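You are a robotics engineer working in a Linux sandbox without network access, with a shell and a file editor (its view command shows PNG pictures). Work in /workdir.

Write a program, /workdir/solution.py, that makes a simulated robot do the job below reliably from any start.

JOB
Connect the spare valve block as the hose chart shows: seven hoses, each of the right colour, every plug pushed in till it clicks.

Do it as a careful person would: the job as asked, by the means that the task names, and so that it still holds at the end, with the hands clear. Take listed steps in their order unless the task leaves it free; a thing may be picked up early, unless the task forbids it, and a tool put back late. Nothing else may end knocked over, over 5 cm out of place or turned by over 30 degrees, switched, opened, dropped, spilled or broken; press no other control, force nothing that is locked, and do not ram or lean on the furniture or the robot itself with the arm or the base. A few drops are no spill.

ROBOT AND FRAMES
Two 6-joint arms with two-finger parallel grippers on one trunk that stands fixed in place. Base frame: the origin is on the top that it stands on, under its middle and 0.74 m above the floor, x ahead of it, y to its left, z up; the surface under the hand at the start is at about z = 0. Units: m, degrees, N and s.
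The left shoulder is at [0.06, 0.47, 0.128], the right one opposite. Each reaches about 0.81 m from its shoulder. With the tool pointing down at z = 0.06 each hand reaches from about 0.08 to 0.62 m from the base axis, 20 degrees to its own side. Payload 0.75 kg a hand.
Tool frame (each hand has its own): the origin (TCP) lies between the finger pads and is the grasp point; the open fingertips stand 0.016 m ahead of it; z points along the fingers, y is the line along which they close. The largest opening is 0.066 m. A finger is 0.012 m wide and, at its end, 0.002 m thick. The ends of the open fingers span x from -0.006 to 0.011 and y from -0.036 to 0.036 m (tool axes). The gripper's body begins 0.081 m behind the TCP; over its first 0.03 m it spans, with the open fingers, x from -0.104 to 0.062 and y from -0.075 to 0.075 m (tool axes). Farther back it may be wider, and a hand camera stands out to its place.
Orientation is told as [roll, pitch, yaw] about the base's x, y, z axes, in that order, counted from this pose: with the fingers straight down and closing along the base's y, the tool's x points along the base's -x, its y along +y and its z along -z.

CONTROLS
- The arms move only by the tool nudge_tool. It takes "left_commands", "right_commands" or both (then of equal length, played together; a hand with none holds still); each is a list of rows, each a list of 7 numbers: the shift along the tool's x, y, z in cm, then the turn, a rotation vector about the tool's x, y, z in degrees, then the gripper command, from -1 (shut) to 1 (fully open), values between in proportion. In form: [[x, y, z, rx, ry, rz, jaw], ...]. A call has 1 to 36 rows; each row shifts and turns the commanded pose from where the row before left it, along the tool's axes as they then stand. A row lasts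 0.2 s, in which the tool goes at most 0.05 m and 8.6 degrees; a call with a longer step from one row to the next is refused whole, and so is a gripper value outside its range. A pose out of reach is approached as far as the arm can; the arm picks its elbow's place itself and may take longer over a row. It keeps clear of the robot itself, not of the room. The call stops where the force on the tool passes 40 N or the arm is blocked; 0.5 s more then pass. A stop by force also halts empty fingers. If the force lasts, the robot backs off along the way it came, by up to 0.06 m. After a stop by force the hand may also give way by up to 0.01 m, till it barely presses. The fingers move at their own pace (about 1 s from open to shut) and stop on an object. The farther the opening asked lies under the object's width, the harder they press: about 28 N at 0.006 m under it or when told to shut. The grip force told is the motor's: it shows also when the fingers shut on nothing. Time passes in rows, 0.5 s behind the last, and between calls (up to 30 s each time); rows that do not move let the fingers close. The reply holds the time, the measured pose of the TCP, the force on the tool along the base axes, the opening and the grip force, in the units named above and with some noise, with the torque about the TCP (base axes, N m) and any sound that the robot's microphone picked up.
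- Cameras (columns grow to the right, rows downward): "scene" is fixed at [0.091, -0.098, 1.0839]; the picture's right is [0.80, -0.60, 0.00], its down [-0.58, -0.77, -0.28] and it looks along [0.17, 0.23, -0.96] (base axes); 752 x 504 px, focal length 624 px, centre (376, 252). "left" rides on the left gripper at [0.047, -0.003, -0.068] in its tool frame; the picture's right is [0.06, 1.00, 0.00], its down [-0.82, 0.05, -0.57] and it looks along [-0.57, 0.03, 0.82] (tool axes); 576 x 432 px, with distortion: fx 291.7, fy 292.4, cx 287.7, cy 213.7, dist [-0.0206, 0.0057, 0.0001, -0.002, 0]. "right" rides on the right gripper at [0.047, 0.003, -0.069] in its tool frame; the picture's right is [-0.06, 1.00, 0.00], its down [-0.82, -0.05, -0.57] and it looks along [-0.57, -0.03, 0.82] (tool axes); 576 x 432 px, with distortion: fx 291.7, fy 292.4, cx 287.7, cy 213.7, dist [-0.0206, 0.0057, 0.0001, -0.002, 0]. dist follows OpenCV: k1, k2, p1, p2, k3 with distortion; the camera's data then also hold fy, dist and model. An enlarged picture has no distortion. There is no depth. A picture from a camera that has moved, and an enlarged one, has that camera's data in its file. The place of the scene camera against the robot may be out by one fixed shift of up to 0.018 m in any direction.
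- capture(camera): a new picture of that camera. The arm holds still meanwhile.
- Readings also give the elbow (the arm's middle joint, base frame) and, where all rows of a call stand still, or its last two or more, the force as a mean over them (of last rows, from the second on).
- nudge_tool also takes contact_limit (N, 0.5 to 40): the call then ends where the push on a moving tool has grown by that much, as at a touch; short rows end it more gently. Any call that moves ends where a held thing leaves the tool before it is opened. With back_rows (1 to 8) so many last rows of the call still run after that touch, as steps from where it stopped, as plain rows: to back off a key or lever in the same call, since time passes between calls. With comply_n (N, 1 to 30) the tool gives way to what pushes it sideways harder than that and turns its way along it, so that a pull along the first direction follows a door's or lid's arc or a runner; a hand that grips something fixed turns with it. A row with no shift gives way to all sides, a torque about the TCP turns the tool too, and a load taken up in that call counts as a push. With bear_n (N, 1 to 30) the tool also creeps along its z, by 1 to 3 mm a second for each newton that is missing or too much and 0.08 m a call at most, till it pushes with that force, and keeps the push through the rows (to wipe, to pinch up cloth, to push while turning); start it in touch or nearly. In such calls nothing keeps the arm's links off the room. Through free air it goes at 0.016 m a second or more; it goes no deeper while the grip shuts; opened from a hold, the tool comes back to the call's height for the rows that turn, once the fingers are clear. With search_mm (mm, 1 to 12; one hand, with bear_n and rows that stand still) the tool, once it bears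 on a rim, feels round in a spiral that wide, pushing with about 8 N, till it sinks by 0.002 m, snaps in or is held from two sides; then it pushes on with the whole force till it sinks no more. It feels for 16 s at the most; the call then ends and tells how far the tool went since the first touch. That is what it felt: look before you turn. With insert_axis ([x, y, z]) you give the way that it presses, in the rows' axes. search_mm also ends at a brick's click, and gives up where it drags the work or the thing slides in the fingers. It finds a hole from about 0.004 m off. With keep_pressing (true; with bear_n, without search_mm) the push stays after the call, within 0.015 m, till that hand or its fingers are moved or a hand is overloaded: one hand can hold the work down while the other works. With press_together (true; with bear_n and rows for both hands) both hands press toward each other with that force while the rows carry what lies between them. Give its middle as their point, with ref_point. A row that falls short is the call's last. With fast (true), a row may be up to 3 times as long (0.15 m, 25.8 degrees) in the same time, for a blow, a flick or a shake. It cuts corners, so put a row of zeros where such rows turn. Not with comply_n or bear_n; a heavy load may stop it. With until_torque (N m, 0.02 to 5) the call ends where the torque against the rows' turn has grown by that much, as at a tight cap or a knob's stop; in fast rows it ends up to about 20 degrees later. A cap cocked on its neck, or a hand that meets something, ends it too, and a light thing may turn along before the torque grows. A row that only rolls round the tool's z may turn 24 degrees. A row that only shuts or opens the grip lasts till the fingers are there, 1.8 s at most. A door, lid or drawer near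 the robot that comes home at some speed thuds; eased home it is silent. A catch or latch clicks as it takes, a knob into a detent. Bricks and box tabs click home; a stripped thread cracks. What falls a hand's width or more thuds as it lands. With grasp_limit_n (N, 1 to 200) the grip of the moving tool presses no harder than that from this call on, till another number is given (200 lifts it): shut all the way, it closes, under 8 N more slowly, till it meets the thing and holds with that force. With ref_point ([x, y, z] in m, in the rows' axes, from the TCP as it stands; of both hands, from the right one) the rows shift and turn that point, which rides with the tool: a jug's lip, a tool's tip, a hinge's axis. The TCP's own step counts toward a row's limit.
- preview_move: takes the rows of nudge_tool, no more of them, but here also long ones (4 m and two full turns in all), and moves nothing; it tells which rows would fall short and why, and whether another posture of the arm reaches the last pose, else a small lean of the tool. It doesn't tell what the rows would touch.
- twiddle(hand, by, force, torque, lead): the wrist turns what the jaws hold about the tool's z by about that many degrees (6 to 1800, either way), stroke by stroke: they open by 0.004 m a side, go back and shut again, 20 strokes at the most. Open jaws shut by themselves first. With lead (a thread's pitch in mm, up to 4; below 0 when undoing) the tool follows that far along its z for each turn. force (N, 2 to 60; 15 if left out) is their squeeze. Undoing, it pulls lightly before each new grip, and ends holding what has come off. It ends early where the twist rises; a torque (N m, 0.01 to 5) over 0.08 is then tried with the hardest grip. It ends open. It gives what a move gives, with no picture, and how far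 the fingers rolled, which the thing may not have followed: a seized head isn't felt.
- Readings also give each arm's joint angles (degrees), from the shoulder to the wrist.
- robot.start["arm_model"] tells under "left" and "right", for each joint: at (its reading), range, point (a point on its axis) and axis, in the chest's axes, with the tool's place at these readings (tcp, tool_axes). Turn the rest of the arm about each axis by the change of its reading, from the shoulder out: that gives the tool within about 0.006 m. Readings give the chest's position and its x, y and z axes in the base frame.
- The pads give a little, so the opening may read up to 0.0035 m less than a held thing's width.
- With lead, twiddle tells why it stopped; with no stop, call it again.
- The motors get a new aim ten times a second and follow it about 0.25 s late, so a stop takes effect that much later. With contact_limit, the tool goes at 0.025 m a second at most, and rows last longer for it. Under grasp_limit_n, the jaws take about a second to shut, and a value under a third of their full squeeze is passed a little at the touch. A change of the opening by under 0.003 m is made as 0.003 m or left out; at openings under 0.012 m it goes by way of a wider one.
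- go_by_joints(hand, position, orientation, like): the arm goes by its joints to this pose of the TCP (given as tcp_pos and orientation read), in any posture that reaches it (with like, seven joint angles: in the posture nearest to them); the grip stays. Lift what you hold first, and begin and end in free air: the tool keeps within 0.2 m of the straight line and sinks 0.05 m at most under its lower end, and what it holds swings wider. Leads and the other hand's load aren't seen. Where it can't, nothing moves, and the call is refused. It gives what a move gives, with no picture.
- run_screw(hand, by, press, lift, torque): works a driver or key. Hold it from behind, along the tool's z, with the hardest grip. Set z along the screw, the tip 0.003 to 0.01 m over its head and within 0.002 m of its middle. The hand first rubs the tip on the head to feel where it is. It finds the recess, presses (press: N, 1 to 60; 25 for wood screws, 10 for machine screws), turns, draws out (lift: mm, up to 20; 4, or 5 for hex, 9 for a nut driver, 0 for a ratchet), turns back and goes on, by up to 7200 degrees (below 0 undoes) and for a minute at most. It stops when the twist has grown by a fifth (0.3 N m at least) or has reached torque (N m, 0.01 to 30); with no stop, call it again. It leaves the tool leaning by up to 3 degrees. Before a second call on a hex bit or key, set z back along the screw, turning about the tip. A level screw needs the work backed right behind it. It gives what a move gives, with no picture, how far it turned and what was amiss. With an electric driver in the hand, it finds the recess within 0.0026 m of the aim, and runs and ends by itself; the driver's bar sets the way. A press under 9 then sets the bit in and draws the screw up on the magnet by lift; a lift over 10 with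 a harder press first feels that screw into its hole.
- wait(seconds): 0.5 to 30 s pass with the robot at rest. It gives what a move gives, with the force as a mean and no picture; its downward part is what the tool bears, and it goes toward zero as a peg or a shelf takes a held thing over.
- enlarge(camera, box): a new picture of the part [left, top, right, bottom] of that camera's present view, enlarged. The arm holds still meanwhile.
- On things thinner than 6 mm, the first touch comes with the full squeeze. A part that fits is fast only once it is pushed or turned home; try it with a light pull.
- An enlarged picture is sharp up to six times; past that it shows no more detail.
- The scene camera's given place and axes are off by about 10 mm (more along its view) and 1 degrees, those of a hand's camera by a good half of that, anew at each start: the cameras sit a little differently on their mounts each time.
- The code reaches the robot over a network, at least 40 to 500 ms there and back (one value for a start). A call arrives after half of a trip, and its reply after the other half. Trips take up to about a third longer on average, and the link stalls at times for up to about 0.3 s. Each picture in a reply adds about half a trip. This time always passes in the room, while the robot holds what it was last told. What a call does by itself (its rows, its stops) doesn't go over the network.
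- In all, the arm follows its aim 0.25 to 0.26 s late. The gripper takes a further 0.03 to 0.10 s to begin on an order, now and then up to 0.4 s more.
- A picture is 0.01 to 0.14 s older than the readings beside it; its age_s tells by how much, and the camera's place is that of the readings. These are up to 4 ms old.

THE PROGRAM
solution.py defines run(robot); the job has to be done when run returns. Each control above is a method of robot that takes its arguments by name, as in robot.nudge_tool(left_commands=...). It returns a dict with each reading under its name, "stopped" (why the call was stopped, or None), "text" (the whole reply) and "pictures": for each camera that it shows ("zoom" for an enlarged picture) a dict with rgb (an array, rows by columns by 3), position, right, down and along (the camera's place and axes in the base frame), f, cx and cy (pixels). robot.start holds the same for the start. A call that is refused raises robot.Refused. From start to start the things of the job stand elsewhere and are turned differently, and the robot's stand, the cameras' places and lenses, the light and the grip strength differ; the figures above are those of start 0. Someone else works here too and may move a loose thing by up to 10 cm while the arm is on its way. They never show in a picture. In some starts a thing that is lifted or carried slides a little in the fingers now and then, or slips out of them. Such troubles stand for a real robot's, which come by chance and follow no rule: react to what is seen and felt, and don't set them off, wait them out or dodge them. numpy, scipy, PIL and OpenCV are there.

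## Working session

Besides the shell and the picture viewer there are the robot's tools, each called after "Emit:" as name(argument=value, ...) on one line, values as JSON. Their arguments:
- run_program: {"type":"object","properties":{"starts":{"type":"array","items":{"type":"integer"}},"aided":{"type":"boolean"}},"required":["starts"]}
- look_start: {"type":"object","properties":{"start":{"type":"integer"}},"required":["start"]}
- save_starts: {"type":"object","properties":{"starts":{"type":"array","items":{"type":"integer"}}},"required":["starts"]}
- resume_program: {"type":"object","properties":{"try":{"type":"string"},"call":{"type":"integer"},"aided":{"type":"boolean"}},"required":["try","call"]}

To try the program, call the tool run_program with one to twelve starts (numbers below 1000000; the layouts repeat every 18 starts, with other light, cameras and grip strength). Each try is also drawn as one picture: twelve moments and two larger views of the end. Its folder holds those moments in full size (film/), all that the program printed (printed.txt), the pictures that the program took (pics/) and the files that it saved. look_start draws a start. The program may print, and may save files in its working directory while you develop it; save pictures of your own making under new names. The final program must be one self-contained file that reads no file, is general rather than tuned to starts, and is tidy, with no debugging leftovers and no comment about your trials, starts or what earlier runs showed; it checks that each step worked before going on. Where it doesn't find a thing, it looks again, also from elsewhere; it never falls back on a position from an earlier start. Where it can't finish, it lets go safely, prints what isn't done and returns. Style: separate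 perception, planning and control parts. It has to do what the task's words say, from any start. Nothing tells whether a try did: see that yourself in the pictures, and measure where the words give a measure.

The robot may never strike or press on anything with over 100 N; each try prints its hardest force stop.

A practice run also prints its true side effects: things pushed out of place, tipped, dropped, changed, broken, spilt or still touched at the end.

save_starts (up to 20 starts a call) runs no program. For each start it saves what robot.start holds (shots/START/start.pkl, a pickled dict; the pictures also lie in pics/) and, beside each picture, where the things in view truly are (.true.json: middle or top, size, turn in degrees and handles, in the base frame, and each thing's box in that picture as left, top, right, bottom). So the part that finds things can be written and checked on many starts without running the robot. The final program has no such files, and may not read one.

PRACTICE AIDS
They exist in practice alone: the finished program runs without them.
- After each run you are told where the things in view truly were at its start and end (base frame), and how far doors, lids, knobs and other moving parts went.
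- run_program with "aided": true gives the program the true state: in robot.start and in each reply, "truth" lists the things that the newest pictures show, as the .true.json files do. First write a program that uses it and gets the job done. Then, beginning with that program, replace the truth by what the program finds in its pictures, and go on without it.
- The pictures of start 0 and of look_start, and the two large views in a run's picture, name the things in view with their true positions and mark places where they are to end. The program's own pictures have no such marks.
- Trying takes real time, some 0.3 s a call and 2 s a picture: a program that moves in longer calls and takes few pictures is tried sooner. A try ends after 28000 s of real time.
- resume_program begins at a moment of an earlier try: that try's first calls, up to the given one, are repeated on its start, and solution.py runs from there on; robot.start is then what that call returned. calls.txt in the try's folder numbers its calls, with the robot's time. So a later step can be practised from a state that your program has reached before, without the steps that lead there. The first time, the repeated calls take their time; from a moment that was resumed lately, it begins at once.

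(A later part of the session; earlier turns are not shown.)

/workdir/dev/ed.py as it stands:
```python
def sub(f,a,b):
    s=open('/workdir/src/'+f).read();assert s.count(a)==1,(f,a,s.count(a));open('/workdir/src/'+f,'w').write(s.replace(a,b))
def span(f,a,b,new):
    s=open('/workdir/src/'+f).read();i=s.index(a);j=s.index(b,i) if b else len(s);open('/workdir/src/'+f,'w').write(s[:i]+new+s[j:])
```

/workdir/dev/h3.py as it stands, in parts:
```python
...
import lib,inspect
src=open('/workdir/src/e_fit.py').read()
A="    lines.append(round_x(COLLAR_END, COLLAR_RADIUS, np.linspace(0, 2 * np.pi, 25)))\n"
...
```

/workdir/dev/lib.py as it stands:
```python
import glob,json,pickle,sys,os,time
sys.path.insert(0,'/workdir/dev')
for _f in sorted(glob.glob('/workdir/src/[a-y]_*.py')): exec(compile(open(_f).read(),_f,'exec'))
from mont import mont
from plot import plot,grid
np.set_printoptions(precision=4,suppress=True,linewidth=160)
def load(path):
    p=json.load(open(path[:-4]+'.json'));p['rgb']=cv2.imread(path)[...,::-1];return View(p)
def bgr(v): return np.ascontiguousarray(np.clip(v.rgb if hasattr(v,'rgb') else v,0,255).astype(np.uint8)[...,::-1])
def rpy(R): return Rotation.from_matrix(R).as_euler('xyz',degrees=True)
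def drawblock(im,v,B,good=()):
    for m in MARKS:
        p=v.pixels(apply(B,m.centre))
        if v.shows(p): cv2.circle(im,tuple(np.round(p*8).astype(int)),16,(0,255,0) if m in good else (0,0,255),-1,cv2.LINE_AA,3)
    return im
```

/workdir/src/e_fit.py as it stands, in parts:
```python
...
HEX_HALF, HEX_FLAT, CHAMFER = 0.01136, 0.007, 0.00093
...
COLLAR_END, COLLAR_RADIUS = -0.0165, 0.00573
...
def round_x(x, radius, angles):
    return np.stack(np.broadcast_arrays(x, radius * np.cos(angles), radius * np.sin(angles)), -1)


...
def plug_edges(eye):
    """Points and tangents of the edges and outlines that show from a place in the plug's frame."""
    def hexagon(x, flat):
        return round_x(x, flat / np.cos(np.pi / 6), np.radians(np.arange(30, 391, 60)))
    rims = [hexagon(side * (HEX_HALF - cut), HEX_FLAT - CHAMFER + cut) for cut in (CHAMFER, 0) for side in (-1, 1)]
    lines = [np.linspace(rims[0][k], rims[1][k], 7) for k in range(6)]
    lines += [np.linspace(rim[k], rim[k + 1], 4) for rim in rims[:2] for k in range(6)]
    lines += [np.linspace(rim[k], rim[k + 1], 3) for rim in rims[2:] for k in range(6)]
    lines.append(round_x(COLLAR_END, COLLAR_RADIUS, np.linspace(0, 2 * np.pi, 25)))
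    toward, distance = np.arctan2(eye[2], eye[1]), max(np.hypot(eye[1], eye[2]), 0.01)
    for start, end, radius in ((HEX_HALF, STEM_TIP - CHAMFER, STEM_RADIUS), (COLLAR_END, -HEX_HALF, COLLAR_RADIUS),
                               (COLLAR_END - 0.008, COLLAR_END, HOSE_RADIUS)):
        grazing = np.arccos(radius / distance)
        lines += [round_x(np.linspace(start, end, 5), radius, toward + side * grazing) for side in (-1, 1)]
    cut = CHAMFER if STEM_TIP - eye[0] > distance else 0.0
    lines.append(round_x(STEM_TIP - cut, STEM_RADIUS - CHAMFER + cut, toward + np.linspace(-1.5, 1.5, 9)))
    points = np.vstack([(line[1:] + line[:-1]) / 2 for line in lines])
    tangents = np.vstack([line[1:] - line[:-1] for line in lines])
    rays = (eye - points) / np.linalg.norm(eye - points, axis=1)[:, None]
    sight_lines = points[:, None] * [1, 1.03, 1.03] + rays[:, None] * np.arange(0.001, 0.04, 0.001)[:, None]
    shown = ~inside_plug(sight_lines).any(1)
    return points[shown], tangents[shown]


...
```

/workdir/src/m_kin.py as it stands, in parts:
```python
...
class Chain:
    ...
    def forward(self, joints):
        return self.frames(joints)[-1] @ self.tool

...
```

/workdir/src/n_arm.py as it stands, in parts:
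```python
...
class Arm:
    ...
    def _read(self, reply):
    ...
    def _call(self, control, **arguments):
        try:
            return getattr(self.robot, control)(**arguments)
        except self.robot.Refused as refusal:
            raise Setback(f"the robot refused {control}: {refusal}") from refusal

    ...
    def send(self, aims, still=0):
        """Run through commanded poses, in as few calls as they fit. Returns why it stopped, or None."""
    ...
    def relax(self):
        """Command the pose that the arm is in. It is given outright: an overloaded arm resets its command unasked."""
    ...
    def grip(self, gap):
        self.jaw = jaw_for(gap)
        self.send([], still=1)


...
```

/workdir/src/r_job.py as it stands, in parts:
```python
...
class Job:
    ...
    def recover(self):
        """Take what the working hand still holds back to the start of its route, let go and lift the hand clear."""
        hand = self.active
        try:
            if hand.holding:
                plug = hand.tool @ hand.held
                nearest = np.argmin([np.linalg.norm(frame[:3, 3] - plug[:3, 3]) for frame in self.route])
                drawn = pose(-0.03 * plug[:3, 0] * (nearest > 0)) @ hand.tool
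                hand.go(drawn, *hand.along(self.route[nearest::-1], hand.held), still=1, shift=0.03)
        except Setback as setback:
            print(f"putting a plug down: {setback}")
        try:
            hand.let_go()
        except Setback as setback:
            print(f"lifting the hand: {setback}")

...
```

```bash
cd /workdir; cat src/n_arm.py; cat src/k_plan.py
```

```text
class Setback(Exception):
    """A step has not worked; the hand has to recover and look again."""


class OutOfReach(Setback):
    """A pose that the arm cannot take."""


class Arm:
    """Moves one arm in true coordinates: it allows for joint offsets and for friction in the joints."""

    def __init__(self, robot, side):
        self.robot, self.side = robot, side
        self.sign = 1.0 if side == "left" else -1.0
        self.chain = Chain(robot.start, side)
        self.offsets = np.zeros(6)
        self.mount_error = np.zeros(6)
        self.jaw, self.clicked = 1.0, False
        self.joints = self.chain.rest
        self._read(robot.start)
        self.aim = self.chain.forward(self.joints)
        self.moving = np.zeros(6)
        self.lens = View(robot.start["pictures"][side])
        camera = self.lens.reported
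        self.given_mount = pose([0.047, -0.003 * self.sign, -0.0686], self.aim[:3, :3].T @ camera[:3, :3])
        self.camera_bias = camera[:3, 3] - (self.aim @ self.given_mount)[:3, 3]

    def _read(self, reply):
        def own(name):
            return np.array(reply[f"{self.side}_{name}"], float)
        coarse = np.radians(own("joint angles"))[MOVING_JOINTS]
        read = pose(own("tcp_pos"), euler(*own("orientation")) @ TOOL_DOWN)
        weights = np.array([1e4] * 3 + [1e3] * 3)
        rows = np.vstack([self.chain.jacobian(coarse) * weights[:, None], np.eye(6) * 1e3])
        misfit = np.r_[difference(read, self.chain.forward(coarse)) * weights, np.zeros(6)]
        self.joints = coarse + np.linalg.lstsq(rows, misfit, rcond=None)[0]
        self.force, self.gap = own("force"), float(own("finger_gap"))
        self.clicked |= any(word in str(reply.get("heard", "")) for word in ("snap", "click"))
        self.reply = reply

    @property
    def tool(self):
        return self.chain.forward(self.joints + self.offsets)

    @property
    def mount(self):
        return self.given_mount @ small_pose(self.mount_error)

    @property
    def lost_hold(self):
        return "left the tool" in (self.reply["stopped"] or "")

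    @property
    def command(self):
        joints = self.chain.inverse(self.aim, self.joints)
        return self.joints if joints is None else joints

    def _call(self, control, **arguments):
        try:
            return getattr(self.robot, control)(**arguments)
        except self.robot.Refused as refusal:
            raise Setback(f"the robot refused {control}: {refusal}") from refusal

    def look(self, box=None):
        """A new picture from the hand's camera, with the joint angles and the camera pose that go with it."""
        if box is None:
            view = View(self._call("capture", camera=self.side)["pictures"][self.side])
        else:
            view = View(self._call("enlarge", camera=self.side, box=[int(b) for b in box])["pictures"]["zoom"])
        read = pose(-self.camera_bias) @ view.reported @ inverse(self.given_mount)
        joints = self.chain.inverse(read, self.joints)
        view.joints = self.joints = self.joints if joints is None else joints
        view.camera = self.tool @ self.mount
        for side in (-1, 1):
            view.hide(apply(inverse(self.mount), finger_corners(self.gap, side)))
        return view

    def zoom(self, point, radius):
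        """An enlarged picture of what lies within this radius of a point."""
        seen = apply(inverse(self.tool @ self.mount), point)
        half = max(self.lens.size[1] / 12, radius / seen[2] * self.lens.focal[0]) * self.lens.size / self.lens.size[1]
        half = np.minimum(half, self.lens.size / 2)
        middle = np.clip(self.lens.pixels(seen), half, self.lens.size - half)
        return self.look(np.r_[middle - half, middle + half])

    def unwound(self, frame):
        """A frame's heading, counted within the wrist's turn; at the gap in that turn, from the wrist's side of it."""
        side = self.sign * (np.degrees(self.offsets[WRIST]) + 20.0 * (self.joints[WRIST] / np.pi) ** 3)
        middle = heading(frame[:3, 3] - self.chain.points[0]) + side
        return middle + wrap(heading(frame[:3, 1]) - 90 - middle)

    def sweep(self, start, end, shift, degrees):
        """Poses along a straight line that turn about the vertical the way the wrist allows."""
        first, last = self.unwound(start), self.unwound(end)
        tilts = [euler(0, 0, -yaw) @ frame[:3, :3] for yaw, frame in ((first, start), (last, end))]
        tilt, way = turn_vector(tilts[1] @ tilts[0].T), end[:3, 3] - start[:3, 3]
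        angle = np.hypot(last - first, np.degrees(np.linalg.norm(tilt)))
        count = np.ceil(max(np.linalg.norm(way) / shift, angle / degrees, 1))
        return [pose(start[:3, 3] + way * t, euler(0, 0, first + (last - first) * t) @ turn(tilt * t) @ tilts[0])
                for t in np.arange(1, count + 1) / count]

    def solve(self, waypoints, shift=0.03, degrees=6.0):
        """Joint readings along straight lines through the waypoints, the wrist turning as far as it can."""
        joints, least = self.joints + self.offsets, min(2.0, self.chain.margin(self.joints) - 0.3)
        here, path, stop = self.tool, [], self.chain.limits[WRIST] + np.radians([3.0, -3.0])
        for waypoint in waypoints:
            for here in self.sweep(here, waypoint, shift, degrees):
                joints = self.chain.inverse(here, joints)
                if joints is not None:
                    path.append(joints - self.offsets)
                    path[-1][WRIST] = np.clip(path[-1][WRIST], *stop)
                if (joints is None or self.chain.margin(path[-1]) < least
                        or abs(joints - path[-1])[WRIST] > WRIST_SHORTFALL):
                    raise OutOfReach(f"the {self.side} arm cannot reach {here[:3, 3].round(3)}")
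        return path

    def lag(self, joints, moving):
        """How far each joint's command has to lead it so that it moves in the given sense."""
        reach = np.linalg.norm((self.chain.forward(joints)[:3, 3] - self.chain.points[0])[:2])
        forward = np.array([0.12, 0.75, 0.35, 0.35, 0.3, 0.15])
        backward = np.array([0.12, max(0.3, 3.7 * reach - 0.55), 0.4, 0.05, 0.35, 0.15])
        return np.radians(np.where(moving > 0, forward, backward) * moving)

    def send(self, aims, still=0):
        """Run through commanded poses, in as few calls as they fit. Returns why it stopped, or None."""
        poses = [self.aim]
        for target in list(aims) + [aims[-1] if aims else self.aim] * still:
            poses += between(poses[-1], target, ROW_SHIFT, ROW_TURN)
        for first in range(0, len(poses) - 1, CALL_ROWS):
            part = poses[first:first + CALL_ROWS + 1]
            rows = [[*(step[:3, 3] * 100).tolist(), *np.degrees(turn_vector(step[:3, :3])).tolist(), self.jaw]
                    for step in (inverse(before) @ after for before, after in zip(part, part[1:]))]
            self._read(self._call("nudge_tool", **{f"{self.side}_commands": rows}))
            self.aim = part[-1]
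            if self.reply["stopped"]:
                self.aim, self.moving = self.chain.forward(self.joints), np.zeros(6)
                return self.reply["stopped"]
        return None

    def follow(self, path, still=0):
        """Run along a path of joint readings, leading each joint by its friction."""
        aims, last = [], self.joints
        for joints in path:
            self.moving = np.where(np.abs(joints - last) > np.radians(0.1), np.sign(joints - last), self.moving)
            aims.append(self.chain.forward(joints + self.lag(joints, self.moving)))
            last = joints
        return self.send(aims, still)

    def go(self, *waypoints, still=0, shift=0.04, degrees=7.5):
        """Move along straight lines through the waypoints, then hold still for so many rows."""
        stopped = self.follow(self.solve(waypoints, shift, degrees), still)
        if stopped:
            raise Setback(stopped)

    def creep(self, targets):
        """Pass through nearby poses one call at a time, making up for what the joints fell short; as `send`."""
        for target in targets:
            step = self.solve([target])[-1] - self.joints
            lead = self.command - self.joints
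            sense = np.where(np.abs(step) > np.radians(0.03), np.sign(step), 0.0)
            needed = 0.8 * self.lag(self.joints, sense)
            lead = np.where(sense * (needed - lead) > 0, needed, lead)
            lead = np.clip(lead, 1.6 * self.lag(self.joints, -np.ones(6)), 1.6 * self.lag(self.joints, np.ones(6)))
            self.moving = np.where(sense != 0, sense, self.moving)
            stopped = self.send([self.chain.forward(self.joints + step + lead)], still=1)
            if stopped:
                return stopped
        return None

    def press(self, line, point, newtons, advance):
        """Push along a frame's x by so much more, drawing a point of the tool toward that line."""
        tool = self.tool
        jacobian = self.chain.jacobian(self.joints + self.offsets)
        jacobian[:3] += np.cross(jacobian[3:].T, tool[:3, :3] @ point).T
        error = -apply(inverse(line) @ tool, point)
        force = line[:3, :3] @ np.r_[newtons, np.clip(error[1:] * 1000, -2, 2)]
        ahead = np.linalg.solve(jacobian, np.r_[line[:3, 0] * advance, 0, 0, 0])
        step = jacobian[:3].T @ force / JOINT_STIFFNESS + ahead
        return self.send([self.chain.forward(self.command + step)], still=1)

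    def relax(self):
        """Command the pose that the arm is in. It is given outright: an overloaded arm resets its command unasked."""
        here = self.chain.forward(self.joints)
        angles = Rotation.from_matrix(here[:3, :3] @ TOOL_DOWN).as_euler("xyz", degrees=True)
        self._read(self._call("go_by_joints", hand=self.side, position=here[:3, 3].tolist(),
                              orientation=angles.tolist(), like=list(self.reply[f"{self.side}_joint angles"])))
        self.aim = self.chain.forward(self.joints) if self.reply["stopped"] else here
        self.moving = np.zeros(6)

    def grip(self, gap):
        self.jaw = jaw_for(gap)
        self.send([], still=1)


class Calibration:
    """Fits an arm's joint offsets, its camera's mount and the block's place to its views of the block."""

    SPREAD = np.r_[1e-4, np.radians([0.7, 1.0, 2.5, 2.5, 2.5]),  # joint offsets
                   [0.007] * 3, np.radians([0.7] * 3),           # the mount's shift and turn
                   0.1, 0.1, 0.001, 0.3]                         # the block's shift and heading

    def __init__(self, arm):
        self.arm, self.sightings = arm, []
        self.values, self.first, self.block = np.zeros(16), None, None

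    def _block(self, values):
        return pose(self.first + values[12:15], turn(UP * values[15]))

    def _misfit(self, scaled):
        values, arm = scaled * self.SPREAD, self.arm
        mount, block = arm.given_mount @ small_pose(values[6:12]), self._block(values)
        weights = np.array([1 / 0.0006] * 3 + [1 / np.radians(0.25)] * 3)
        errors = [difference(arm.chain.forward(joints + values[:6]) @ mount @ seen, block) * weights
                  for joints, seen in self.sightings]
        return np.concatenate([e / (1 + e @ e / 60) ** 0.25 for e in errors] + [scaled])

    def add(self, view):
        """Take this view into the fit, if it shows enough of the block."""
        guess = inverse(view.camera) @ self.block if self.sightings else None
        found = find_block(view, guess) or (self.sightings and track_block(view, guess))
        if not found or len(found[1]) < (10 if self.sightings else 13):
            return
        if not self.sightings:
            self.first = np.r_[(view.camera @ found[0])[:2, 3], LOWER_ROW_HEIGHT]
        self.sightings.append((view.joints, found[0]))
        self.values = least_squares(self._misfit, self.values / self.SPREAD, max_nfev=15).x * self.SPREAD
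        self.arm.offsets, self.arm.mount_error = self.values[:6], self.values[6:12]
        self.block = self._block(self.values)
# ----------------------------------------------------------------------------
# Planning
# ----------------------------------------------------------------------------

LEANS = (22.0, 14.0, 30.0)
HANG_HEIGHT, HANG_REACH = 0.26, 0.12
POST_RADIUS, POST_ROOM = 0.05, 0.13
DRAG_LENGTH = 0.06
GRIPPER_POINTS = np.vstack([
    box_corners((-0.002, 0.007), (-0.015, 0.015), [0.016]),
    box_corners((-0.014, 0.014), (-0.03, 0.03), [-0.025]),
    box_corners((-0.03, 0.03), np.linspace(-0.075, 0.075, 5), (-0.078, -0.11)),
    box_corners((0.035, 0.062), (-0.025, 0.0, 0.025), (-0.068, -0.11)),
    box_corners((-0.06, -0.12), (-0.03, 0.0, 0.03), (-0.1, -0.145))])


def grip_pose(lean):
    """The tool in the frame of the plug that it holds: fingers on the hexagon's rear half, just off the table."""
    height = 0.005 * np.cos(np.radians(lean)) + 0.0074 * np.sin(np.radians(lean)) - 0.0066
    return pose([-0.004, 0.0, height], euler(0, -lean, 0) @ TOOL_DOWN) @ pose([0, 0, -0.011])


def viewing_pose(plug):
    return pose(0.11 * UP) @ plug @ grip_pose(0.0)


def clearance(tool, block):
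    """The gripper's distance from the block, the boards behind it and the robot's post."""
    points = apply(tool, GRIPPER_POINTS)
    local = apply(inverse(block), points)
    gaps = [np.linalg.norm(local - np.clip(local, part.min(0), part.max(0)), axis=1) for part in BLOCK_PARTS]
    gaps.append(np.maximum(0.115 - local[:, 0], local[:, 2] - 0.24))
    gaps.append(np.hypot(points[:, 0], points[:, 1]) - np.where(points[:, 2] < 0.1, POST_RADIUS, 0.03))
    return float(np.min(gaps))


def tail_places(block, ports, sign):
    """Where the loose ends of hoses plugged into these ports are to lie: fanned out, clear of the post."""
    places, last = {}, None
    for port in sorted(ports, key=lambda name: PORTS[name][1] * sign):
        root = apply(block, PORTS[port] - [HEX_HALF, 0, 0])
        for angle in np.arange(5.0, 60.0):
            place = root + (PLUG_TO_PLUG - 0.01) * direction(180 - angle * sign)
            clear = np.hypot(*place[:2]) > POST_ROOM and place[1] * sign > 0.04
            if clear and (last is None or (place[1] - last[1]) * sign > 0.045):
                break
        places[port] = last = place * [1, 1, 0]
    return places


def laying_route(start, mouth, tail, arm):
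    """Plug poses that lift a hose till it hangs, turn it about its loose end, set that down and draw it to a port."""
    forward = unit((mouth[:3, 3] - tail) * [1, 1, 0])
    first, last = arm.unwound(start), heading(forward)
    ground, back = start[:3, 3] * [1, 1, 0], -direction(first)
    top = ground + back * (0.14 if back[0] < 0 and ground[0] > mouth[0, 3] else 0.03) + HANG_HEIGHT * UP
    end = np.minimum(top + HANG_REACH * back, [mouth[0, 3] - 0.05, np.inf, 0.0])
    route = [level(ground + (top - ground) * [0.2, 0.2, 0.45], first), level(top, first)]
    for part in np.linspace(0, 1, 5):
        yaw = first + (last - first) * part
        route.append(level(end + (tail - end) * part + HANG_REACH * direction(yaw) + HANG_HEIGHT * UP, yaw))
    return route + [level(tail + 0.125 * forward + 0.21 * UP, last), level(tail + 0.2 * forward + 0.12 * UP, last)]


def rising_route(mouth):
    """Plug poses from the table up to a place before a lower port."""
    return [level(apply(mouth, [-0.11, 0, 0]) * [1, 1, 0] + height * UP, 0.0) for height in (0.012, 0.05)]


def looping_route(start, root, mouth, arm):
    """Plug poses that bring a hose's loose end up and round to an upper port, with slack all the way."""
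    first = arm.unwound(start)
    anchor = apply(root, [-0.03, 0, 0])
    aside = [0, -0.015 * arm.sign, 0]
    turning = np.array([anchor[0] - 0.13, (anchor[1] + start[1, 3]) / 2, anchor[2] + 0.09])
    if abs(first) < 60 or start[0, 3] > turning[0]:
        return [level(np.r_[start[:2, 3], 0.13], first), level(apply(mouth, [-0.1, 0, 0.03]), 0.0)]
    return [level(start[:3, 3] + (anchor - start[:3, 3]) * [0.2, 0.2, 0] + 0.06 * UP, first * 0.92),
            level(turning, first * 0.62), level(apply(mouth, np.add([-0.16, 0, 0.035], aside)), first * 0.33),
            level(apply(mouth, [-0.1, 0, 0.025]), first * 0.08)]


class Drag:
    """A way to free the nearer plug of a hose: take the hose so many steps behind it and draw it into the open."""

    def __init__(self, survey, course, steps, sign):
        course = course if course[0, 0] < course[-1, 0] else course[::-1]
        self.centre = np.r_[course[steps, :2], PLUG_HEIGHT - 0.001]
        self.frame = level(self.centre, heading(course[steps - 2] - course[steps + 2]))
        plug = self.frame @ pose([np.linalg.norm(course[steps] - course[0]) - COLLAR_END, 0, 0])
        lane = np.array([0.2, survey.block[1, 3] + 0.18 * sign, 0.0])

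        def cost(shift):
            return survey.crowding(pose(shift) @ plug) + 4 * np.linalg.norm(plug[:3, 3] + shift - lane)
        self.shift = min((DRAG_LENGTH * direction(angle) for angle in range(0, 360, 30)), key=cost)

    def route(self, start):
        return [pose(shift) @ start for shift in (0.025 * UP, 0.025 * UP + self.shift, 0.003 * UP + self.shift)]


def hose_cost(survey, plug, course, sign):
    """How unwelcome a free hose's end is: better near, in the open and of the hose that is most in the way."""
    return (1.5 * ramp(survey.crowding(plug.frame), 0.2, 0.7) + 0.8 * ramp(plug.centre[0] - course[-1, 0], -0.1, 0.1)
            + 3.0 * max(0.0, (course[:, 1] * sign).min() - 0.1) + 2.0 * (0.95 - plug.score))
```

```bash
cd /workdir/dev; cat ed.py; python - <<'E'
from ed import *
sub('e_fit.py', """    lines.append(round_x(COLLAR_END, COLLAR_RADIUS, np.linspace(0, 2 * np.pi, 25)))
""", """    lines += [round_x(x, COLLAR_RADIUS, np.linspace(0, 2 * np.pi, 25)) for x in (COLLAR_END, -HEX_HALF - 0.00005)]
""")
sub('r_job.py', """        try:
            if hand.holding:
""", """        try:
            hand.relax()
            if hand.holding:
""")
E
cd ..; grep -n "COLLAR_END, -HEX" src/e_fit.py; cat runs/039_start52/printed.txt | head -40; ls runs/039_start52; cat dev/driver.py
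```

```text
def sub(f,a,b):
    s=open('/workdir/src/'+f).read();assert s.count(a)==1,(f,a,s.count(a));open('/workdir/src/'+f,'w').write(s.replace(a,b))
def span(f,a,b,new):
    s=open('/workdir/src/'+f).read();i=s.index(a);j=s.index(b,i) if b else len(s);open('/workdir/src/'+f,'w').write(s[:i]+new+s[j:])
41:    lines += [round_x(x, COLLAR_RADIUS, np.linspace(0, 2 * np.pi, 25)) for x in (COLLAR_END, -HEX_HALF - 0.00005)]
43:    for start, end, radius in ((HEX_HALF, STEM_TIP - CHAMFER, STEM_RADIUS), (COLLAR_END, -HEX_HALF, COLLAR_RADIUS),
port 1: the plug is no longer where it was seen
port 1: the plug is no longer where it was seen
port 1: the plug's outline was not found
port 1: the fingers did not get down to the table
port 1: the plug is no longer where it was seen
port 1: the hand has no room to take hold
port 1: the fingers did not get down to the table
port 1: the plug is no longer where it was seen
port 1: the hand has no room to take hold
port 1: the fingers did not get down to the table
port C: stopped in row 9 (left hand): the held thing left the tool; the commanded pose is now the measured one
Done: 1-C blue, 2-A blue, 3-D blue, 4-B blue, 5-G black, 6-E black, 7-F red.
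calls.txt
film
film.png
pics
printed.txt
solution.py
import sys;sys.path.insert(0,'/workdir/dev')
from spy import *
run=spied(G_['run'])
```

```bash
cd /workdir; cat src/d_plugs.py src/f_trace.py
```

```text
# ----------------------------------------------------------------------------
# Perception: plugs and hoses on the table
# A plug's frame: origin in the middle of its hexagon, x toward the tip of its stem.
# ----------------------------------------------------------------------------

COLOURS = ("blue", "black", "red")
HOSE_LENGTH = 0.246
PLUG_HEIGHT = 0.007
CELL = 0.001


def disc(radius):
    return cv2.getStructuringElement(cv2.MORPH_ELLIPSE, (2 * radius + 1, 2 * radius + 1))


def wood_colour(view):
    """The table's log colour in this picture: the median of what looks like wood."""
    rgb = view.rgb[::4, ::4][view.hidden[::4, ::4] == 0]
    woody = (blueness(rgb) < -0.12) & (blueness(rgb) > -0.9) & (abs(redness(rgb) - 0.17) < 0.2) & (lightness(rgb) > 4.0)
    return np.median(log_colour(rgb[woody] if woody.sum() > 200 else rgb), axis=0)


def materials(view):
    """How much each pixel looks like blue, black and red hose and like bare metal, from 0 to 1."""
    logs = cv2.GaussianBlur(log_colour(view.rgb), (0, 0), 0.6) - wood_colour(view)
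    cool, warm, light = logs[..., 2] - logs[..., 0], logs[..., 0] - logs[..., 1], logs.mean(-1)
    blue, red = ramp(cool, 0.55, 0.85), ramp(warm, 0.35, 0.65)
    plain = (1 - blue) * (1 - red)
    black = ramp(light, -0.75, -1.1) * plain
    metal = np.minimum(1, ramp(cool, 0.06, 0.22) + 0.3 * ramp(light, -0.35, -0.65)) * plain * ramp(light, -1.5, -1.1)
    return np.dstack([blue, black, red, metal]).astype(np.float32)


class TableMap:
    """A picture's materials laid out on the table, one cell to the millimetre; rows run along x."""

    def __init__(self, view, centre, reach):
        self.corner = np.asarray(centre[:2]) - round(reach / CELL) * CELL
        grid = plane_grid(np.r_[centre[:2], PLUG_HEIGHT], np.eye(3)[1], np.eye(3)[0], reach, reach, CELL)
        self.layers, seen = view.sample(apply(inverse(view.camera), grid), view.materials)
        rays = view.camera[:3, 3] - grid
        self.seen = seen & (rays[..., 2] > 0.42 * np.linalg.norm(rays, axis=-1))
        self.layers[..., 1] = np.minimum(1.0, 1.3 * cv2.morphologyEx(self.layers[..., 1], cv2.MORPH_CLOSE, disc(3)))
        self.layers[..., 3] = cv2.morphologyEx(self.layers[..., 3], cv2.MORPH_OPEN, disc(2))
        self.layers *= self.seen[..., None]

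    def blurred(self, sigma):
        return cv2.GaussianBlur(self.layers, (0, 0), sigma / CELL)

    def at(self, image, points):
        cells = np.clip(np.rint((points - self.corner) / CELL).astype(int), 0, len(image) - 1)
        return image[cells[..., 0], cells[..., 1]]


class Plug:
    """A plug seen on the table, with the colour of its hose and how surely it was seen (0 to 1)."""

    def __init__(self, frame, colour, score):
        self.frame, self.colour, self.score = frame, colour, score

    @property
    def centre(self):
        return self.frame[:3, 3]

    @property
    def yaw(self):
        return heading(self.frame[:3, 0])


def detect_plugs(view, centre, reach):
    """Plugs that lie within reach of a place: a metal body with a hose running from one of its ends."""
    table = TableMap(view, centre, reach)
    fine, soft = table.blurred(0.0012), table.blurred(0.0025)
    hose_near = cv2.dilate(soft[..., :3].max(-1), np.ones((41, 41), np.uint8))
    spots = np.argwhere(((soft[..., 3] > 0.5) & (hose_near > 0.5) & (table.blurred(0.012)[..., 3] < 0.6))[::2, ::2])
    spots = spots * 2 * CELL + table.corner
    yaws = np.arange(0, 360, 7.5)
    axes = np.array([euler(0, 0, yaw)[:2, :2] for yaw in yaws])

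    def probe(image, *offsets):
        """The image's values at these offsets (mm, in a plug's frame), by offset, spot and heading."""
        turned = (np.array(offsets) * 0.001 @ axes.transpose(0, 2, 1)).swapaxes(0, 1)
        return table.at(image, spots[None, :, None] + turned[:, None])
    body = probe(soft[..., 3], (-7, 0), (0, 0), (7, 0), (0, 3), (0, -3)).mean(0)
    stem = probe(fine[..., 3], (14, 0), (18, 0)).mean(0)
    hose = probe(fine[..., :3], (-15, 0), (-20, 0), (-25, 0), (-30, 0), (-36, 0)).mean(0)
    beside_body = [probe(soft[..., 3], (-5, 14 * s), (6, 13 * s), (20, 10 * s)).mean(0) for s in (1, -1)]
    beside_hose = [probe(fine[..., :3], (-24, 9 * s), (-32, 9 * s)).mean(0) for s in (1, -1)]
    ahead = probe(cv2.dilate(fine[..., :3], disc(5)), (2, 0), (8, 0), (14, 0)).mean(0)
    seen = probe(table.seen, (12, 0), (0, 8), (0, -8), (-25, 7), (-25, -7)).all(0)

    def clear(sides):
        return 1 - 0.55 * np.minimum(*sides) - 0.45 * np.maximum(*sides)
    metal = (0.8 * body + 0.2 * stem) * clear(beside_body) * seen
    scores = np.sqrt(np.maximum(0, metal[..., None] * hose * clear(beside_hose) * (1 - 0.7 * ahead)))
    plugs = []
    while scores.size and scores.max() > 0.55:
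        spot, yaw, colour = np.unravel_index(np.argmax(scores), scores.shape)
        frame = pose(np.r_[spots[spot], PLUG_HEIGHT], euler(0, 0, yaws[yaw]))
        plugs.append(Plug(frame, COLOURS[colour], float(scores.max())))
        scores[np.linalg.norm((spots - spots[spot]) @ axes[yaw] / [0.022, 0.011], axis=1) < 1] = 0
    return plugs


# ----------------------------------------------------------------------------
# Perception: following hoses across several pictures
# ----------------------------------------------------------------------------

PLUG_TO_PLUG = HOSE_LENGTH - 2 * COLLAR_END
SEATED_PLUG = box_corners((-0.03, 0.0), (-0.009, 0.009), (-0.009, 0.009))
TRACE_STEPS = 30
UNSEEN = 0.45
KINK_SIZE = 0.055


class Survey:
    """Several pictures of the table, with the plugs that they show outside the filled ports."""

    def __init__(self, block, filled):
        self.block, self.views, self.plugs = block, [], []
        self.solids = BLOCK_PARTS + [SEATED_PLUG + PORTS[port] for port in filled]

    def add(self, view, reach=0.33):
        for part in self.solids:
            view.hide(apply(inverse(view.camera) @ self.block, part))
        view.materials = materials(view)
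        self.views.append(view)
        found = detect_plugs(view, view.camera[:3, 3] + 0.08 * unit(view.camera[:3, 2] * [1, 1, 0]), reach)
        merged = []
        for plug in sorted(self.plugs + found, key=lambda p: -p.score):
            offsets = [apply(inverse(other.frame), plug.centre) for other in merged]
            if not any(np.linalg.norm(offset / [0.024, 0.012, 1]) < 1 for offset in offsets):
                merged.append(plug)
        self.plugs = merged

    def ridge(self, points, across, colour):
        """How much a hose of this colour seems to pass through each point, by the views that see it."""
        probes = points + np.array([0, -0.008, 0.008])[:, None, None] * across
        total, weights, best = 0.0, 0.0, 0.0
        for view in self.views:
            values, seen = view.sample(apply(inverse(view.camera), probes), view.materials)
            values, seen = values[..., COLOURS.index(colour)], seen.all(0)
            ridge = np.maximum(values[0] - 0.35 * values[1:].sum(0), 0) * seen
            weight = seen / np.linalg.norm(points - view.camera[:3, 3], axis=1) ** 4
            total, weights, best = total + ridge * weight, weights + weight, np.maximum(best, ridge)
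        return np.where(weights > 0, (best + total / np.maximum(weights, 1e-9)) / 2, UNSEEN)

    def crowding(self, frame):
        """How much lies where the fingers have to go to take a plug in this pose, from 0 to 1."""
        grid = plane_grid(np.array([-0.004, 0.0, -0.003]), *np.eye(3)[:2], 0.008, 0.018, 0.002)
        points = apply(frame, grid[abs(grid[:, 0, 1]) > 0.013])
        amounts = []
        for view in self.views:
            values, seen = view.sample(apply(inverse(view.camera), points), view.materials)
            if seen.all():
                amounts.append(np.minimum(1.0, values[..., :3].max(-1) + 0.5 * values[..., 3]).mean(1).max())
        return float(min(amounts, default=0.5))

    def trace(self, frame, colour, beam=600):
        """Likely courses of the hose that leaves a plug in this pose: their points, last headings and scores."""
        step, turns = HOSE_LENGTH / TRACE_STEPS, np.radians([-30, -18, -9, 0, 9, 18, 30])
        paths = apply(frame, [[[COLLAR_END, 0, 0]]])
        headings, scores = np.radians([heading(-frame[:3, 0])]), np.zeros(1)
        for k in range(TRACE_STEPS):
            parents = np.repeat(np.arange(len(scores)), len(turns))
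            bends = np.tile(turns, len(scores))
            headings = headings[parents] + bends
            along = np.c_[np.cos(headings), np.sin(headings), np.zeros(len(headings))]
            points = paths[parents, -1] + step * along
            points[:, 2] = HOSE_RADIUS + (frame[2, 3] - HOSE_RADIUS) * (1 + np.cos(np.pi * min(1, k * step / 0.15))) / 2
            scores = scores[parents] + self.ridge(points, np.cross(UP, along), colour) - 2.5 * bends ** 2
            order = np.argsort(-scores)
            cells = np.c_[points[order, :2] / 0.003, headings[order] / 0.3].round().astype(int) @ [1000003, 1009, 1]
            keep = order[np.sort(np.unique(cells, return_index=True)[1])[:beam]]
            paths = np.concatenate([paths[parents[keep]], points[keep, None]], 1)
            headings, scores = headings[keep], scores[keep]
        return paths, np.degrees(headings), scores / TRACE_STEPS


def link(courses, plug):
    """The best of these courses that ends in the plug's collar, and its score."""
    paths, headings, scores = courses
    miss = apply(inverse(plug.frame), paths[:, -1]) - [COLLAR_END, 0, 0]
    penalty = (miss[:, 0] / 0.05) ** 2 + (miss[:, 1] / 0.025) ** 2 + (wrap(headings - plug.yaw) / 120) ** 2
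    best = np.argmax(scores - penalty)
    return paths[best], float((scores - penalty)[best])


def seated_frame(block, port):
    return block @ pose(PORTS[port] - [HEX_HALF, 0, 0])


def hose_pairs(survey, plugs, courses, roots, last_seen):
    """(score, port or plug, plug) for every two ends that may belong to one hose; plugs are told by their index."""
    pairs = []
    for port, colour in roots.items():
        from_port = survey.trace(seated_frame(survey.block, port), colour)
        for i, plug in enumerate(plugs):
            if plug.colour == colour:
                moved = np.linalg.norm(apply(inverse(survey.block), plug.centre) - last_seen.get(port, np.inf))
                known = np.exp(-(moved / 0.025) ** 2)
                pairs.append((link(from_port, plug)[1] + 0.3 * known + plug.score - 0.8, port, i))
    for i, j in itertools.combinations(range(len(plugs)), 2):
        if plugs[i].colour == plugs[j].colour:
            both = (link(courses[i], plugs[j])[1] + link(courses[j], plugs[i])[1]) / 2
            pairs.append((both + min(plugs[i].score, plugs[j].score) - 0.8, i, j))
    return [pair for pair in pairs if pair[0] > 0.4]


def tails_by_elimination(block, roots, singles):
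    """Match left-over plugs to the ports whose hoses are too kinked to follow, where that leaves no doubt."""
    pairs = []
    for (port, colour), (i, (plug, course)) in itertools.product(roots.items(), enumerate(singles)):
        collar = apply(seated_frame(block, port), [COLLAR_END, 0, 0])
        gap = np.linalg.norm((course - collar)[:, :2], axis=1).min()
        if plug.colour == colour and gap < KINK_SIZE:
            pairs.append((1 - (gap / KINK_SIZE) ** 2, port, i))
    chosen = {port: i for _, port, i in best_matching(pairs)}
    return {port: singles[i][0] for port, i in chosen.items()
            if all(other in chosen and j in chosen.values() for _, other, j in pairs if other == port or j == i)}


def sort_plugs(survey, roots, last_seen):
    """Tell the loose ends of the hoses in the ports `roots` (port: colour) from the ends of free hoses.

    Returns the loose ends by port, and the free ends, each with the course of its hose.
    """
    plugs = [plug for plug in survey.plugs if plug.score > 0.6]
    courses = [survey.trace(plug.frame, plug.colour) for plug in plugs]
    partners = {}
    for _, a, b in best_matching(hose_pairs(survey, plugs, courses, roots, last_seen)):
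        partners[a], partners[b] = b, a
    tails = {port: plugs[partners[port]] for port in roots if port in partners}
    unmatched = {port: colour for port, colour in roots.items() if port not in tails}
    free, singles = [], []
    for i, (plug, (paths, _, scores)) in enumerate(zip(plugs, courses)):
        if i in partners and partners[i] not in roots:
            free.append((plug, link(courses[i], plugs[partners[i]])[0]))
        elif i not in partners and plug.score > 0.72 and plug.score + scores.max() > 1.3:
            spans = [np.linalg.norm(plug.centre - seated_frame(survey.block, port)[:3, 3])
                     for port, colour in unmatched.items() if colour == plug.colour]
            tied = min(spans, default=np.inf) < PLUG_TO_PLUG + 0.02
            (singles if tied else free).append((plug, paths[np.argmax(scores)]))
    return tails | tails_by_elimination(survey.block, unmatched, singles), free


def best_matching(pairs):
    """Of (score, a, b), the set with the highest total in which nothing occurs twice."""
    if not pairs:
        return []
    ends = list({end for pair in pairs for end in pair[1:]})
    uses = np.array([[end in pair[1:] for pair in pairs] for end in ends], float)
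    chosen = milp([-pair[0] for pair in pairs], integrality=1, bounds=(0, 1), constraints=(uses, 0, 1)).x
    return [pair for pair, used in zip(pairs, chosen) if used > 0.5]
```

```bash
cd /workdir/dev; python - <<'E'
from ed import *
span('n_arm.py', "    def relax(self):", "    def grip(self, gap):", '''    def relax(self):
        """Command the pose that the arm is in, outright if it can: an overloaded arm resets its command unasked."""
        here = self.chain.forward(self.joints)
        angles = Rotation.from_matrix(here[:3, :3] @ TOOL_DOWN).as_euler("xyz", degrees=True)
        try:
            self._read(self._call("go_by_joints", hand=self.side, position=here[:3, 3].tolist(),
                                  orientation=angles.tolist(), like=list(self.reply[f"{self.side}_joint angles"])))
            self.aim = self.chain.forward(self.joints) if self.reply["stopped"] else here
        except Setback:
            self.send([here], still=1)
        self.moving = np.zeros(6)

''')
E
cd ..; grep -n "" runs/039_start52/calls.txt | sed -n '255,300p' | cut -c1-160; ls runs/039_start52/pics | grep png | sed -n '60,140p' | tr '\n' ' '
```

```text
255:255 385.7 s nudge_tool
256:256 386.0 s capture
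257:257 389.8 s nudge_tool
258:258 390.1 s capture
259:259 392.8 s nudge_tool
260:260 393.1 s capture
261:261 395.7 s nudge_tool
262:262 396.0 s capture
263:263 400.1 s nudge_tool
264:264 400.3 s capture
265:265 404.5 s nudge_tool
266:266 404.8 s capture
267:267 409.9 s nudge_tool
268:268 410.1 s capture
269:269 410.6 s enlarge
270:270 415.8 s nudge_tool
271:271 416.1 s enlarge
272:272 417.5 s nudge_tool
273:273 419.2 s nudge_tool
274:274 424.2 s nudge_tool
275:275 424.5 s capture
276:276 427.1 s nudge_tool
277:277 427.4 s capture
278:278 430.5 s nudge_tool
279:279 430.7 s capture
280:280 434.5 s nudge_tool
281:281 434.8 s capture
282:282 437.8 s nudge_tool
283:283 438.1 s capture
284:284 440.7 s nudge_tool
285:285 440.9 s capture
286:286 444.9 s nudge_tool
287:287 445.1 s capture
288:288 449.4 s nudge_tool
289:289 449.6 s capture
290:290 455.3 s nudge_tool
291:291 457.3 s nudge_tool
292:292 458.4 s nudge_tool
293:293 459.6 s nudge_tool
294:294 460.8 s nudge_tool
295:295 461.9 s nudge_tool
296:296 463.2 s nudge_tool
297:297 464.3 s nudge_tool
298:298 466.0 s nudge_tool
299:299 469.3 s nudge_tool
300:300 469.6 s capture
161_zoom.png 180_zoom.png 184_left.png 187_left.png 189_left.png 191_left.png 192_zoom.png 195_zoom.png 209_zoom.png 226_zoom.png 229_zoom.png 247_zoom.png 251_left.png 253_left.png 255_left.png 258_left.png 260_left.png 262_left.png 264_left.png 269_left.png 271_left.png 273_left.png 275_left.png 277_left.png 279_left.png 282_left.png 284_left.png 286_left.png 290_left.png 293_left.png 295_left.png 297_left.png 299_left.png 301_left.png 303_left.png 306_left.png 308_left.png 309_zoom.png 311_zoom.png 315_left.png 318_left.png 320_left.png 322_left.png 324_left.png 326_left.png 328_left.png 330_left.png 342_left.png 344_left.png 347_left.png 349_left.png 351_left.png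 353_left.png 355_left.png 357_left.png 360_left.png 365_right.png 367_right.png 369_right.png 370_zoom.png 372_zoom.png 386_zoom.png 401_zoom.png 404_zoom.png 419_zoom.png 423_right.png 425_right.png 427_right.png 428_zoom.png 430_zoom.png 444_zoom.png 458_zoom.png 462_zoom.png 479_zoom.png 483_right.png 485_right.png 488_right.png 490_right.png 491_zoom.png 493_zoom.png 505_zoom.png 
```

```bash
cd /workdir; cat dev/spy.py; cat dev/campos.py; cat dev/mont.py
```

```text
from exp import *
import lib,traceback,functools
G_=lib.__dict__
OUT=[];DETAIL=[]
CHART={'1':('C','blue'),'2':('A','blue'),'3':('D','blue'),'4':('B','blue'),'5':('G','black'),'6':('E','black'),'7':('F','red')}
def dp(*a): DETAIL.append(' '.join(map(str,a)))
def pack(v):
    d=dict(v.__dict__);d['rgb']=v.rgb.astype(np.uint8);d.pop('materials',0);return d
_last=[None,None]
def packed(v):
    if _last[0] is not v: _last[:]=[v,pack(v)]
    return _last[1]
def mm(x): return (np.asarray(x)*1000).round(1)
def wrapf(name,after,owner=None):
    f=getattr(owner,name) if owner else G_[name]
    f=getattr(f,'_orig',f)
    def g(*a,**k):
        r=f(*a,**k);after(r,*a,**k);return r
    g._orig=f
    if owner: setattr(owner,name,g)
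    else: G_[name]=g
ROBOT=[None]
def ncall(): r=ROBOT[0];return len(r.log)-1+r.__dict__.get('base',0)
def _fit(r,v,g,sp,sunk=0):
    e=inverse(g)@r[0];dp('   #%d'%len(OUT),'call',ncall(),'fit q %.2f'%r[1],mm(e[:3,3]),rpy(e[:3,:3]).round(1));OUT.append(dict(tag='fit',sunk=sunk,v=packed(v),guess=g,P=r[0],q=r[1],spread=sp))
def _ring(r,v,m):
    dp('   ring',None if r is None else mm((inverse(m)@r)[:3,3]))
def _press(r,h,mouth,point,n,adv):
    dp('   press',n,mm(apply(inverse(mouth)@h.tool,point)),(h.force@mouth[:3,:3]).round(0),round(h.gap*1000,1),h.reply.get('heard',''),'STOP' if r else '')
def _creep(r,h,t):
    d=difference(h.tool,t[-1]);dp('   creep err',mm(d[:3]),np.degrees(d[3:]).round(1),'F',h.force)
def _exam(r,h,*a):
    e=inverse(r[0])@r[1];dp('   tip',mm(apply(e,[STEM_TIP,0,0])),'collar',mm(apply(e,[COLLAR_END,0,0])),'clicked',h.clicked)
def _send(r,h,*a,**k):
    if r: dp('   stop:',r[:110])
def _look(r,job,h,*a): dp('  chose',*((r.colour,mm(r.centre),round(r.yaw),'score %.2f'%r.score) if isinstance(r,Plug) else ('DRAG',mm(r.centre),mm(r.shift))))
def _loose(r,v,f): dp('  loose',mm(r[:3,3]),rpy(r[:3,:3]).round(),'flat' if r is f else 'RAISED')
def _chart(r,v): dp('  chart',r==CHART);OUT.append(dict(tag='chart',v=pack(v)))
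def _cal(r,c,v): dp('  calib',c.arm.side,len(c.sightings),None if c.block is None else mm(c.block[:3,3]),np.degrees(c.arm.offsets).round(1))
def _sight(r,h,*a): dp('  crowding %.2f'%r[1])
wrapf('add',_cal,Calibration);wrapf('sight',_sight,Hand)
wrapf('fit_loose_plug',_loose);wrapf('read_chart',_chart)
def _sort(r,S,roots,ls):
    dp('  tails',{k:(*(p.centre[:2]*1000).round().astype(int).tolist(),round(p.yaw)) for k,p in r[0].items()},'missing',[k for k in roots if k not in r[0]],'free',len(r[1]))
    OUT.append(dict(tag='survey',views=[pack(v) for v in S.views],block=S.block,solids=S.solids,roots=dict(roots),last=dict(ls)))
def _conn(r,job,lower,port):
    dp('==',port,'home' if port in job.home else 'FAILED','call',ncall(),'t',job.active.reply['time_s']);checkpoint(ROBOT[0],None,job)
wrapf('fit_plug',_fit);wrapf('fit_ring',_ring);wrapf('press',_press,Arm);wrapf('creep',_creep,Arm);wrapf('examine',_exam,Hand);wrapf('send',_send,Arm)
wrapf('look_for',_look,Job);wrapf('sort_plugs',_sort);wrapf('connect',_conn,Job)
def _print(*a): print(*a);dp('!!',*a)
G_['print']=_print
def spied(main):
    def run(robot):
        robot=ROBOT[0]=Log(robot);t=time.time()
        try: main(robot)
        except Exception: traceback.print_exc(file=sys.stdout)
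        finally:
            robot.save();pickle.dump(OUT,open('data.pkl','wb'));open('detail.txt','w').write('\n'.join(DETAIL)+'\n')
    return run
class _P(pickle.Pickler):
    def persistent_id(s,o): return 'robot' if isinstance(o,Log) else None
def checkpoint(robot,tag,*objs):
    n=ncall()
    with open(f'ck_{n}.pkl','wb') as f: _P(f).dump(objs)
    if tag: print('CK',n,tag)
def resume(robot,run,n):
    class U(pickle.Unpickler):
        def persistent_load(s,p): return robot
    robot.base=n
    return U(open(f'/workdir/runs/{run}/ck_{n}.pkl','rb')).load()
import json,glob,sys,os,numpy as np
run=sys.argv[1];lo,hi=int(sys.argv[2]),int(sys.argv[3])
for f in sorted(glob.glob(f'/workdir/runs/{run}/pics/*.json'),key=lambda f:int(os.path.basename(f).split('_')[0])):
    n=int(os.path.basename(f).split('_')[0])
    if lo<=n<=hi and 'true' not in f:
        j=json.load(open(f));print(os.path.basename(f)[:-5],j['position'],np.round(j['along'],3))
import sys, cv2, numpy as np, os
def mont(files,out,cols=2,w=None,flip=False,label=True):
    ims=[]
    for f in files:
        im=cv2.imread(f) if isinstance(f,str) else f
        if flip: im=np.ascontiguousarray(im[::-1,::-1])
        if w: im=cv2.resize(im,(w,int(im.shape[0]*w/im.shape[1])),interpolation=cv2.INTER_AREA if w<im.shape[1] else cv2.INTER_CUBIC)
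        if label and isinstance(f,str): cv2.putText(im,os.path.basename(f)[:-4],(4,16),0,0.5,(0,255,0),1)
        ims.append(im)
    W=max(i.shape[1] for i in ims)
    rows=[]
    for k in range(0,len(ims),cols):
        r=ims[k:k+cols];H=max(i.shape[0] for i in r)
        c=np.zeros((H,W*cols,3),np.uint8)
        for j,i in enumerate(r): c[:i.shape[0],j*W:j*W+i.shape[1]]=i
        rows.append(c)
    cv2.imwrite(out,np.vstack(rows))
if __name__=='__main__':
    import argparse
    a=argparse.ArgumentParser();a.add_argument('f',nargs='+');a.add_argument('-o',default='/workdir/v/a.png');a.add_argument('-c',type=int,default=2);a.add_argument('-w',type=int);a.add_argument('-r',action='store_true')
    a=a.parse_args();mont(a.f,a.o,a.c,a.w,a.r)
```

```bash
cd /workdir; P=runs/039_start52/pics; python dev/mont.py $P/251_left.png $P/253_left.png $P/264_left.png $P/308_left.png $P/309_zoom.png $P/311_zoom.png -c 3 -w 576; cd dev; python campos.py 039_start52 250 362
```

```text
251_left [0.2397, 0.1492, 0.3172] [ 0.038 -0.633 -0.773]
253_left [0.253, 0.2768, 0.315] [ 0.054 -0.645 -0.762]
255_left [0.2662, 0.4088, 0.3139] [ 0.077 -0.652 -0.754]
258_left [0.1865, 0.2189, 0.3175] [ 0.04  -0.637 -0.77 ]
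260_left [0.3943, 0.2286, 0.3177] [ 0.058 -0.65  -0.758]
262_left [0.3982, 0.3588, 0.3138] [ 0.08  -0.647 -0.758]
264_left [0.3468, 0.096, 0.1961] [-0.367 -0.524 -0.768]
269_left [0.24, 0.1464, 0.3151] [ 0.038 -0.634 -0.773]
271_left [0.2525, 0.2765, 0.3151] [ 0.052 -0.648 -0.76 ]
273_left [0.2653, 0.4049, 0.3145] [ 0.075 -0.651 -0.755]
275_left [0.1892, 0.2195, 0.3179] [ 0.04  -0.638 -0.769]
277_left [0.3939, 0.2308, 0.3176] [ 0.06  -0.645 -0.762]
279_left [0.3986, 0.3578, 0.315] [ 0.079 -0.648 -0.757]
282_left [0.3035, 0.5212, 0.3142] [ 0.106 -0.642 -0.76 ]
284_left [0.2286, 0.0664, 0.3188] [ 0.03  -0.633 -0.774]
286_left [0.3495, 0.0945, 0.1956] [-0.427 -0.47  -0.772]
290_left [0.24, 0.1472, 0.3164] [ 0.036 -0.631 -0.775]
293_left [0.2522, 0.2771, 0.317] [ 0.052 -0.648 -0.76 ]
295_left [0.2669, 0.4083, 0.3139] [ 0.072 -0.651 -0.756]
297_left [0.1893, 0.2206, 0.318] [ 0.042 -0.636 -0.77 ]
299_left [0.3945, 0.2273, 0.3178] [ 0.055 -0.645 -0.762]
301_left [0.3986, 0.3574, 0.314] [ 0.077 -0.65  -0.756]
303_left [0.3028, 0.5212, 0.3152] [ 0.1   -0.639 -0.762]
306_left [0.2308, 0.0678, 0.3178] [ 0.028 -0.636 -0.772]
308_left [0.3534, 0.0948, 0.1952] [-0.423 -0.472 -0.774]
309_zoom [0.3534, 0.0948, 0.195] [-0.424 -0.472 -0.774]
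311_zoom [0.3763, 0.0316, 0.1225] [-0.699  0.249 -0.67 ]
315_left [0.2405, 0.1486, 0.3169] [ 0.034 -0.633 -0.774]
318_left [0.2538, 0.2775, 0.3156] [ 0.056 -0.641 -0.765]
320_left [0.2676, 0.4082, 0.3154] [ 0.077 -0.645 -0.76 ]
322_left [0.1884, 0.2193, 0.3164] [ 0.042 -0.636 -0.77 ]
324_left [0.394, 0.2284, 0.3181] [ 0.054 -0.645 -0.762]
326_left [0.3996, 0.3572, 0.316] [ 0.078 -0.649 -0.756]
328_left [0.3053, 0.5209, 0.3137] [ 0.108 -0.641 -0.759]
330_left [0.2294, 0.0667, 0.3183] [ 0.025 -0.632 -0.775]
342_left [0.2411, 0.1484, 0.3159] [ 0.034 -0.632 -0.774]
344_left [0.256, 0.2776, 0.3176] [ 0.056 -0.644 -0.763]
347_left [0.2692, 0.4094, 0.3157] [ 0.077 -0.646 -0.759]
349_left [0.188, 0.2185, 0.3183] [ 0.043 -0.638 -0.768]
351_left [0.3963, 0.2307, 0.3182] [ 0.056 -0.648 -0.76 ]
353_left [0.3994, 0.3598, 0.3146] [ 0.079 -0.649 -0.757]
355_left [0.3018, 0.5258, 0.315] [ 0.108 -0.642 -0.76 ]
357_left [0.2309, 0.0658, 0.3212] [ 0.027 -0.632 -0.774]
360_left [0.3524, 0.0951, 0.1963] [-0.425 -0.475 -0.771]
```

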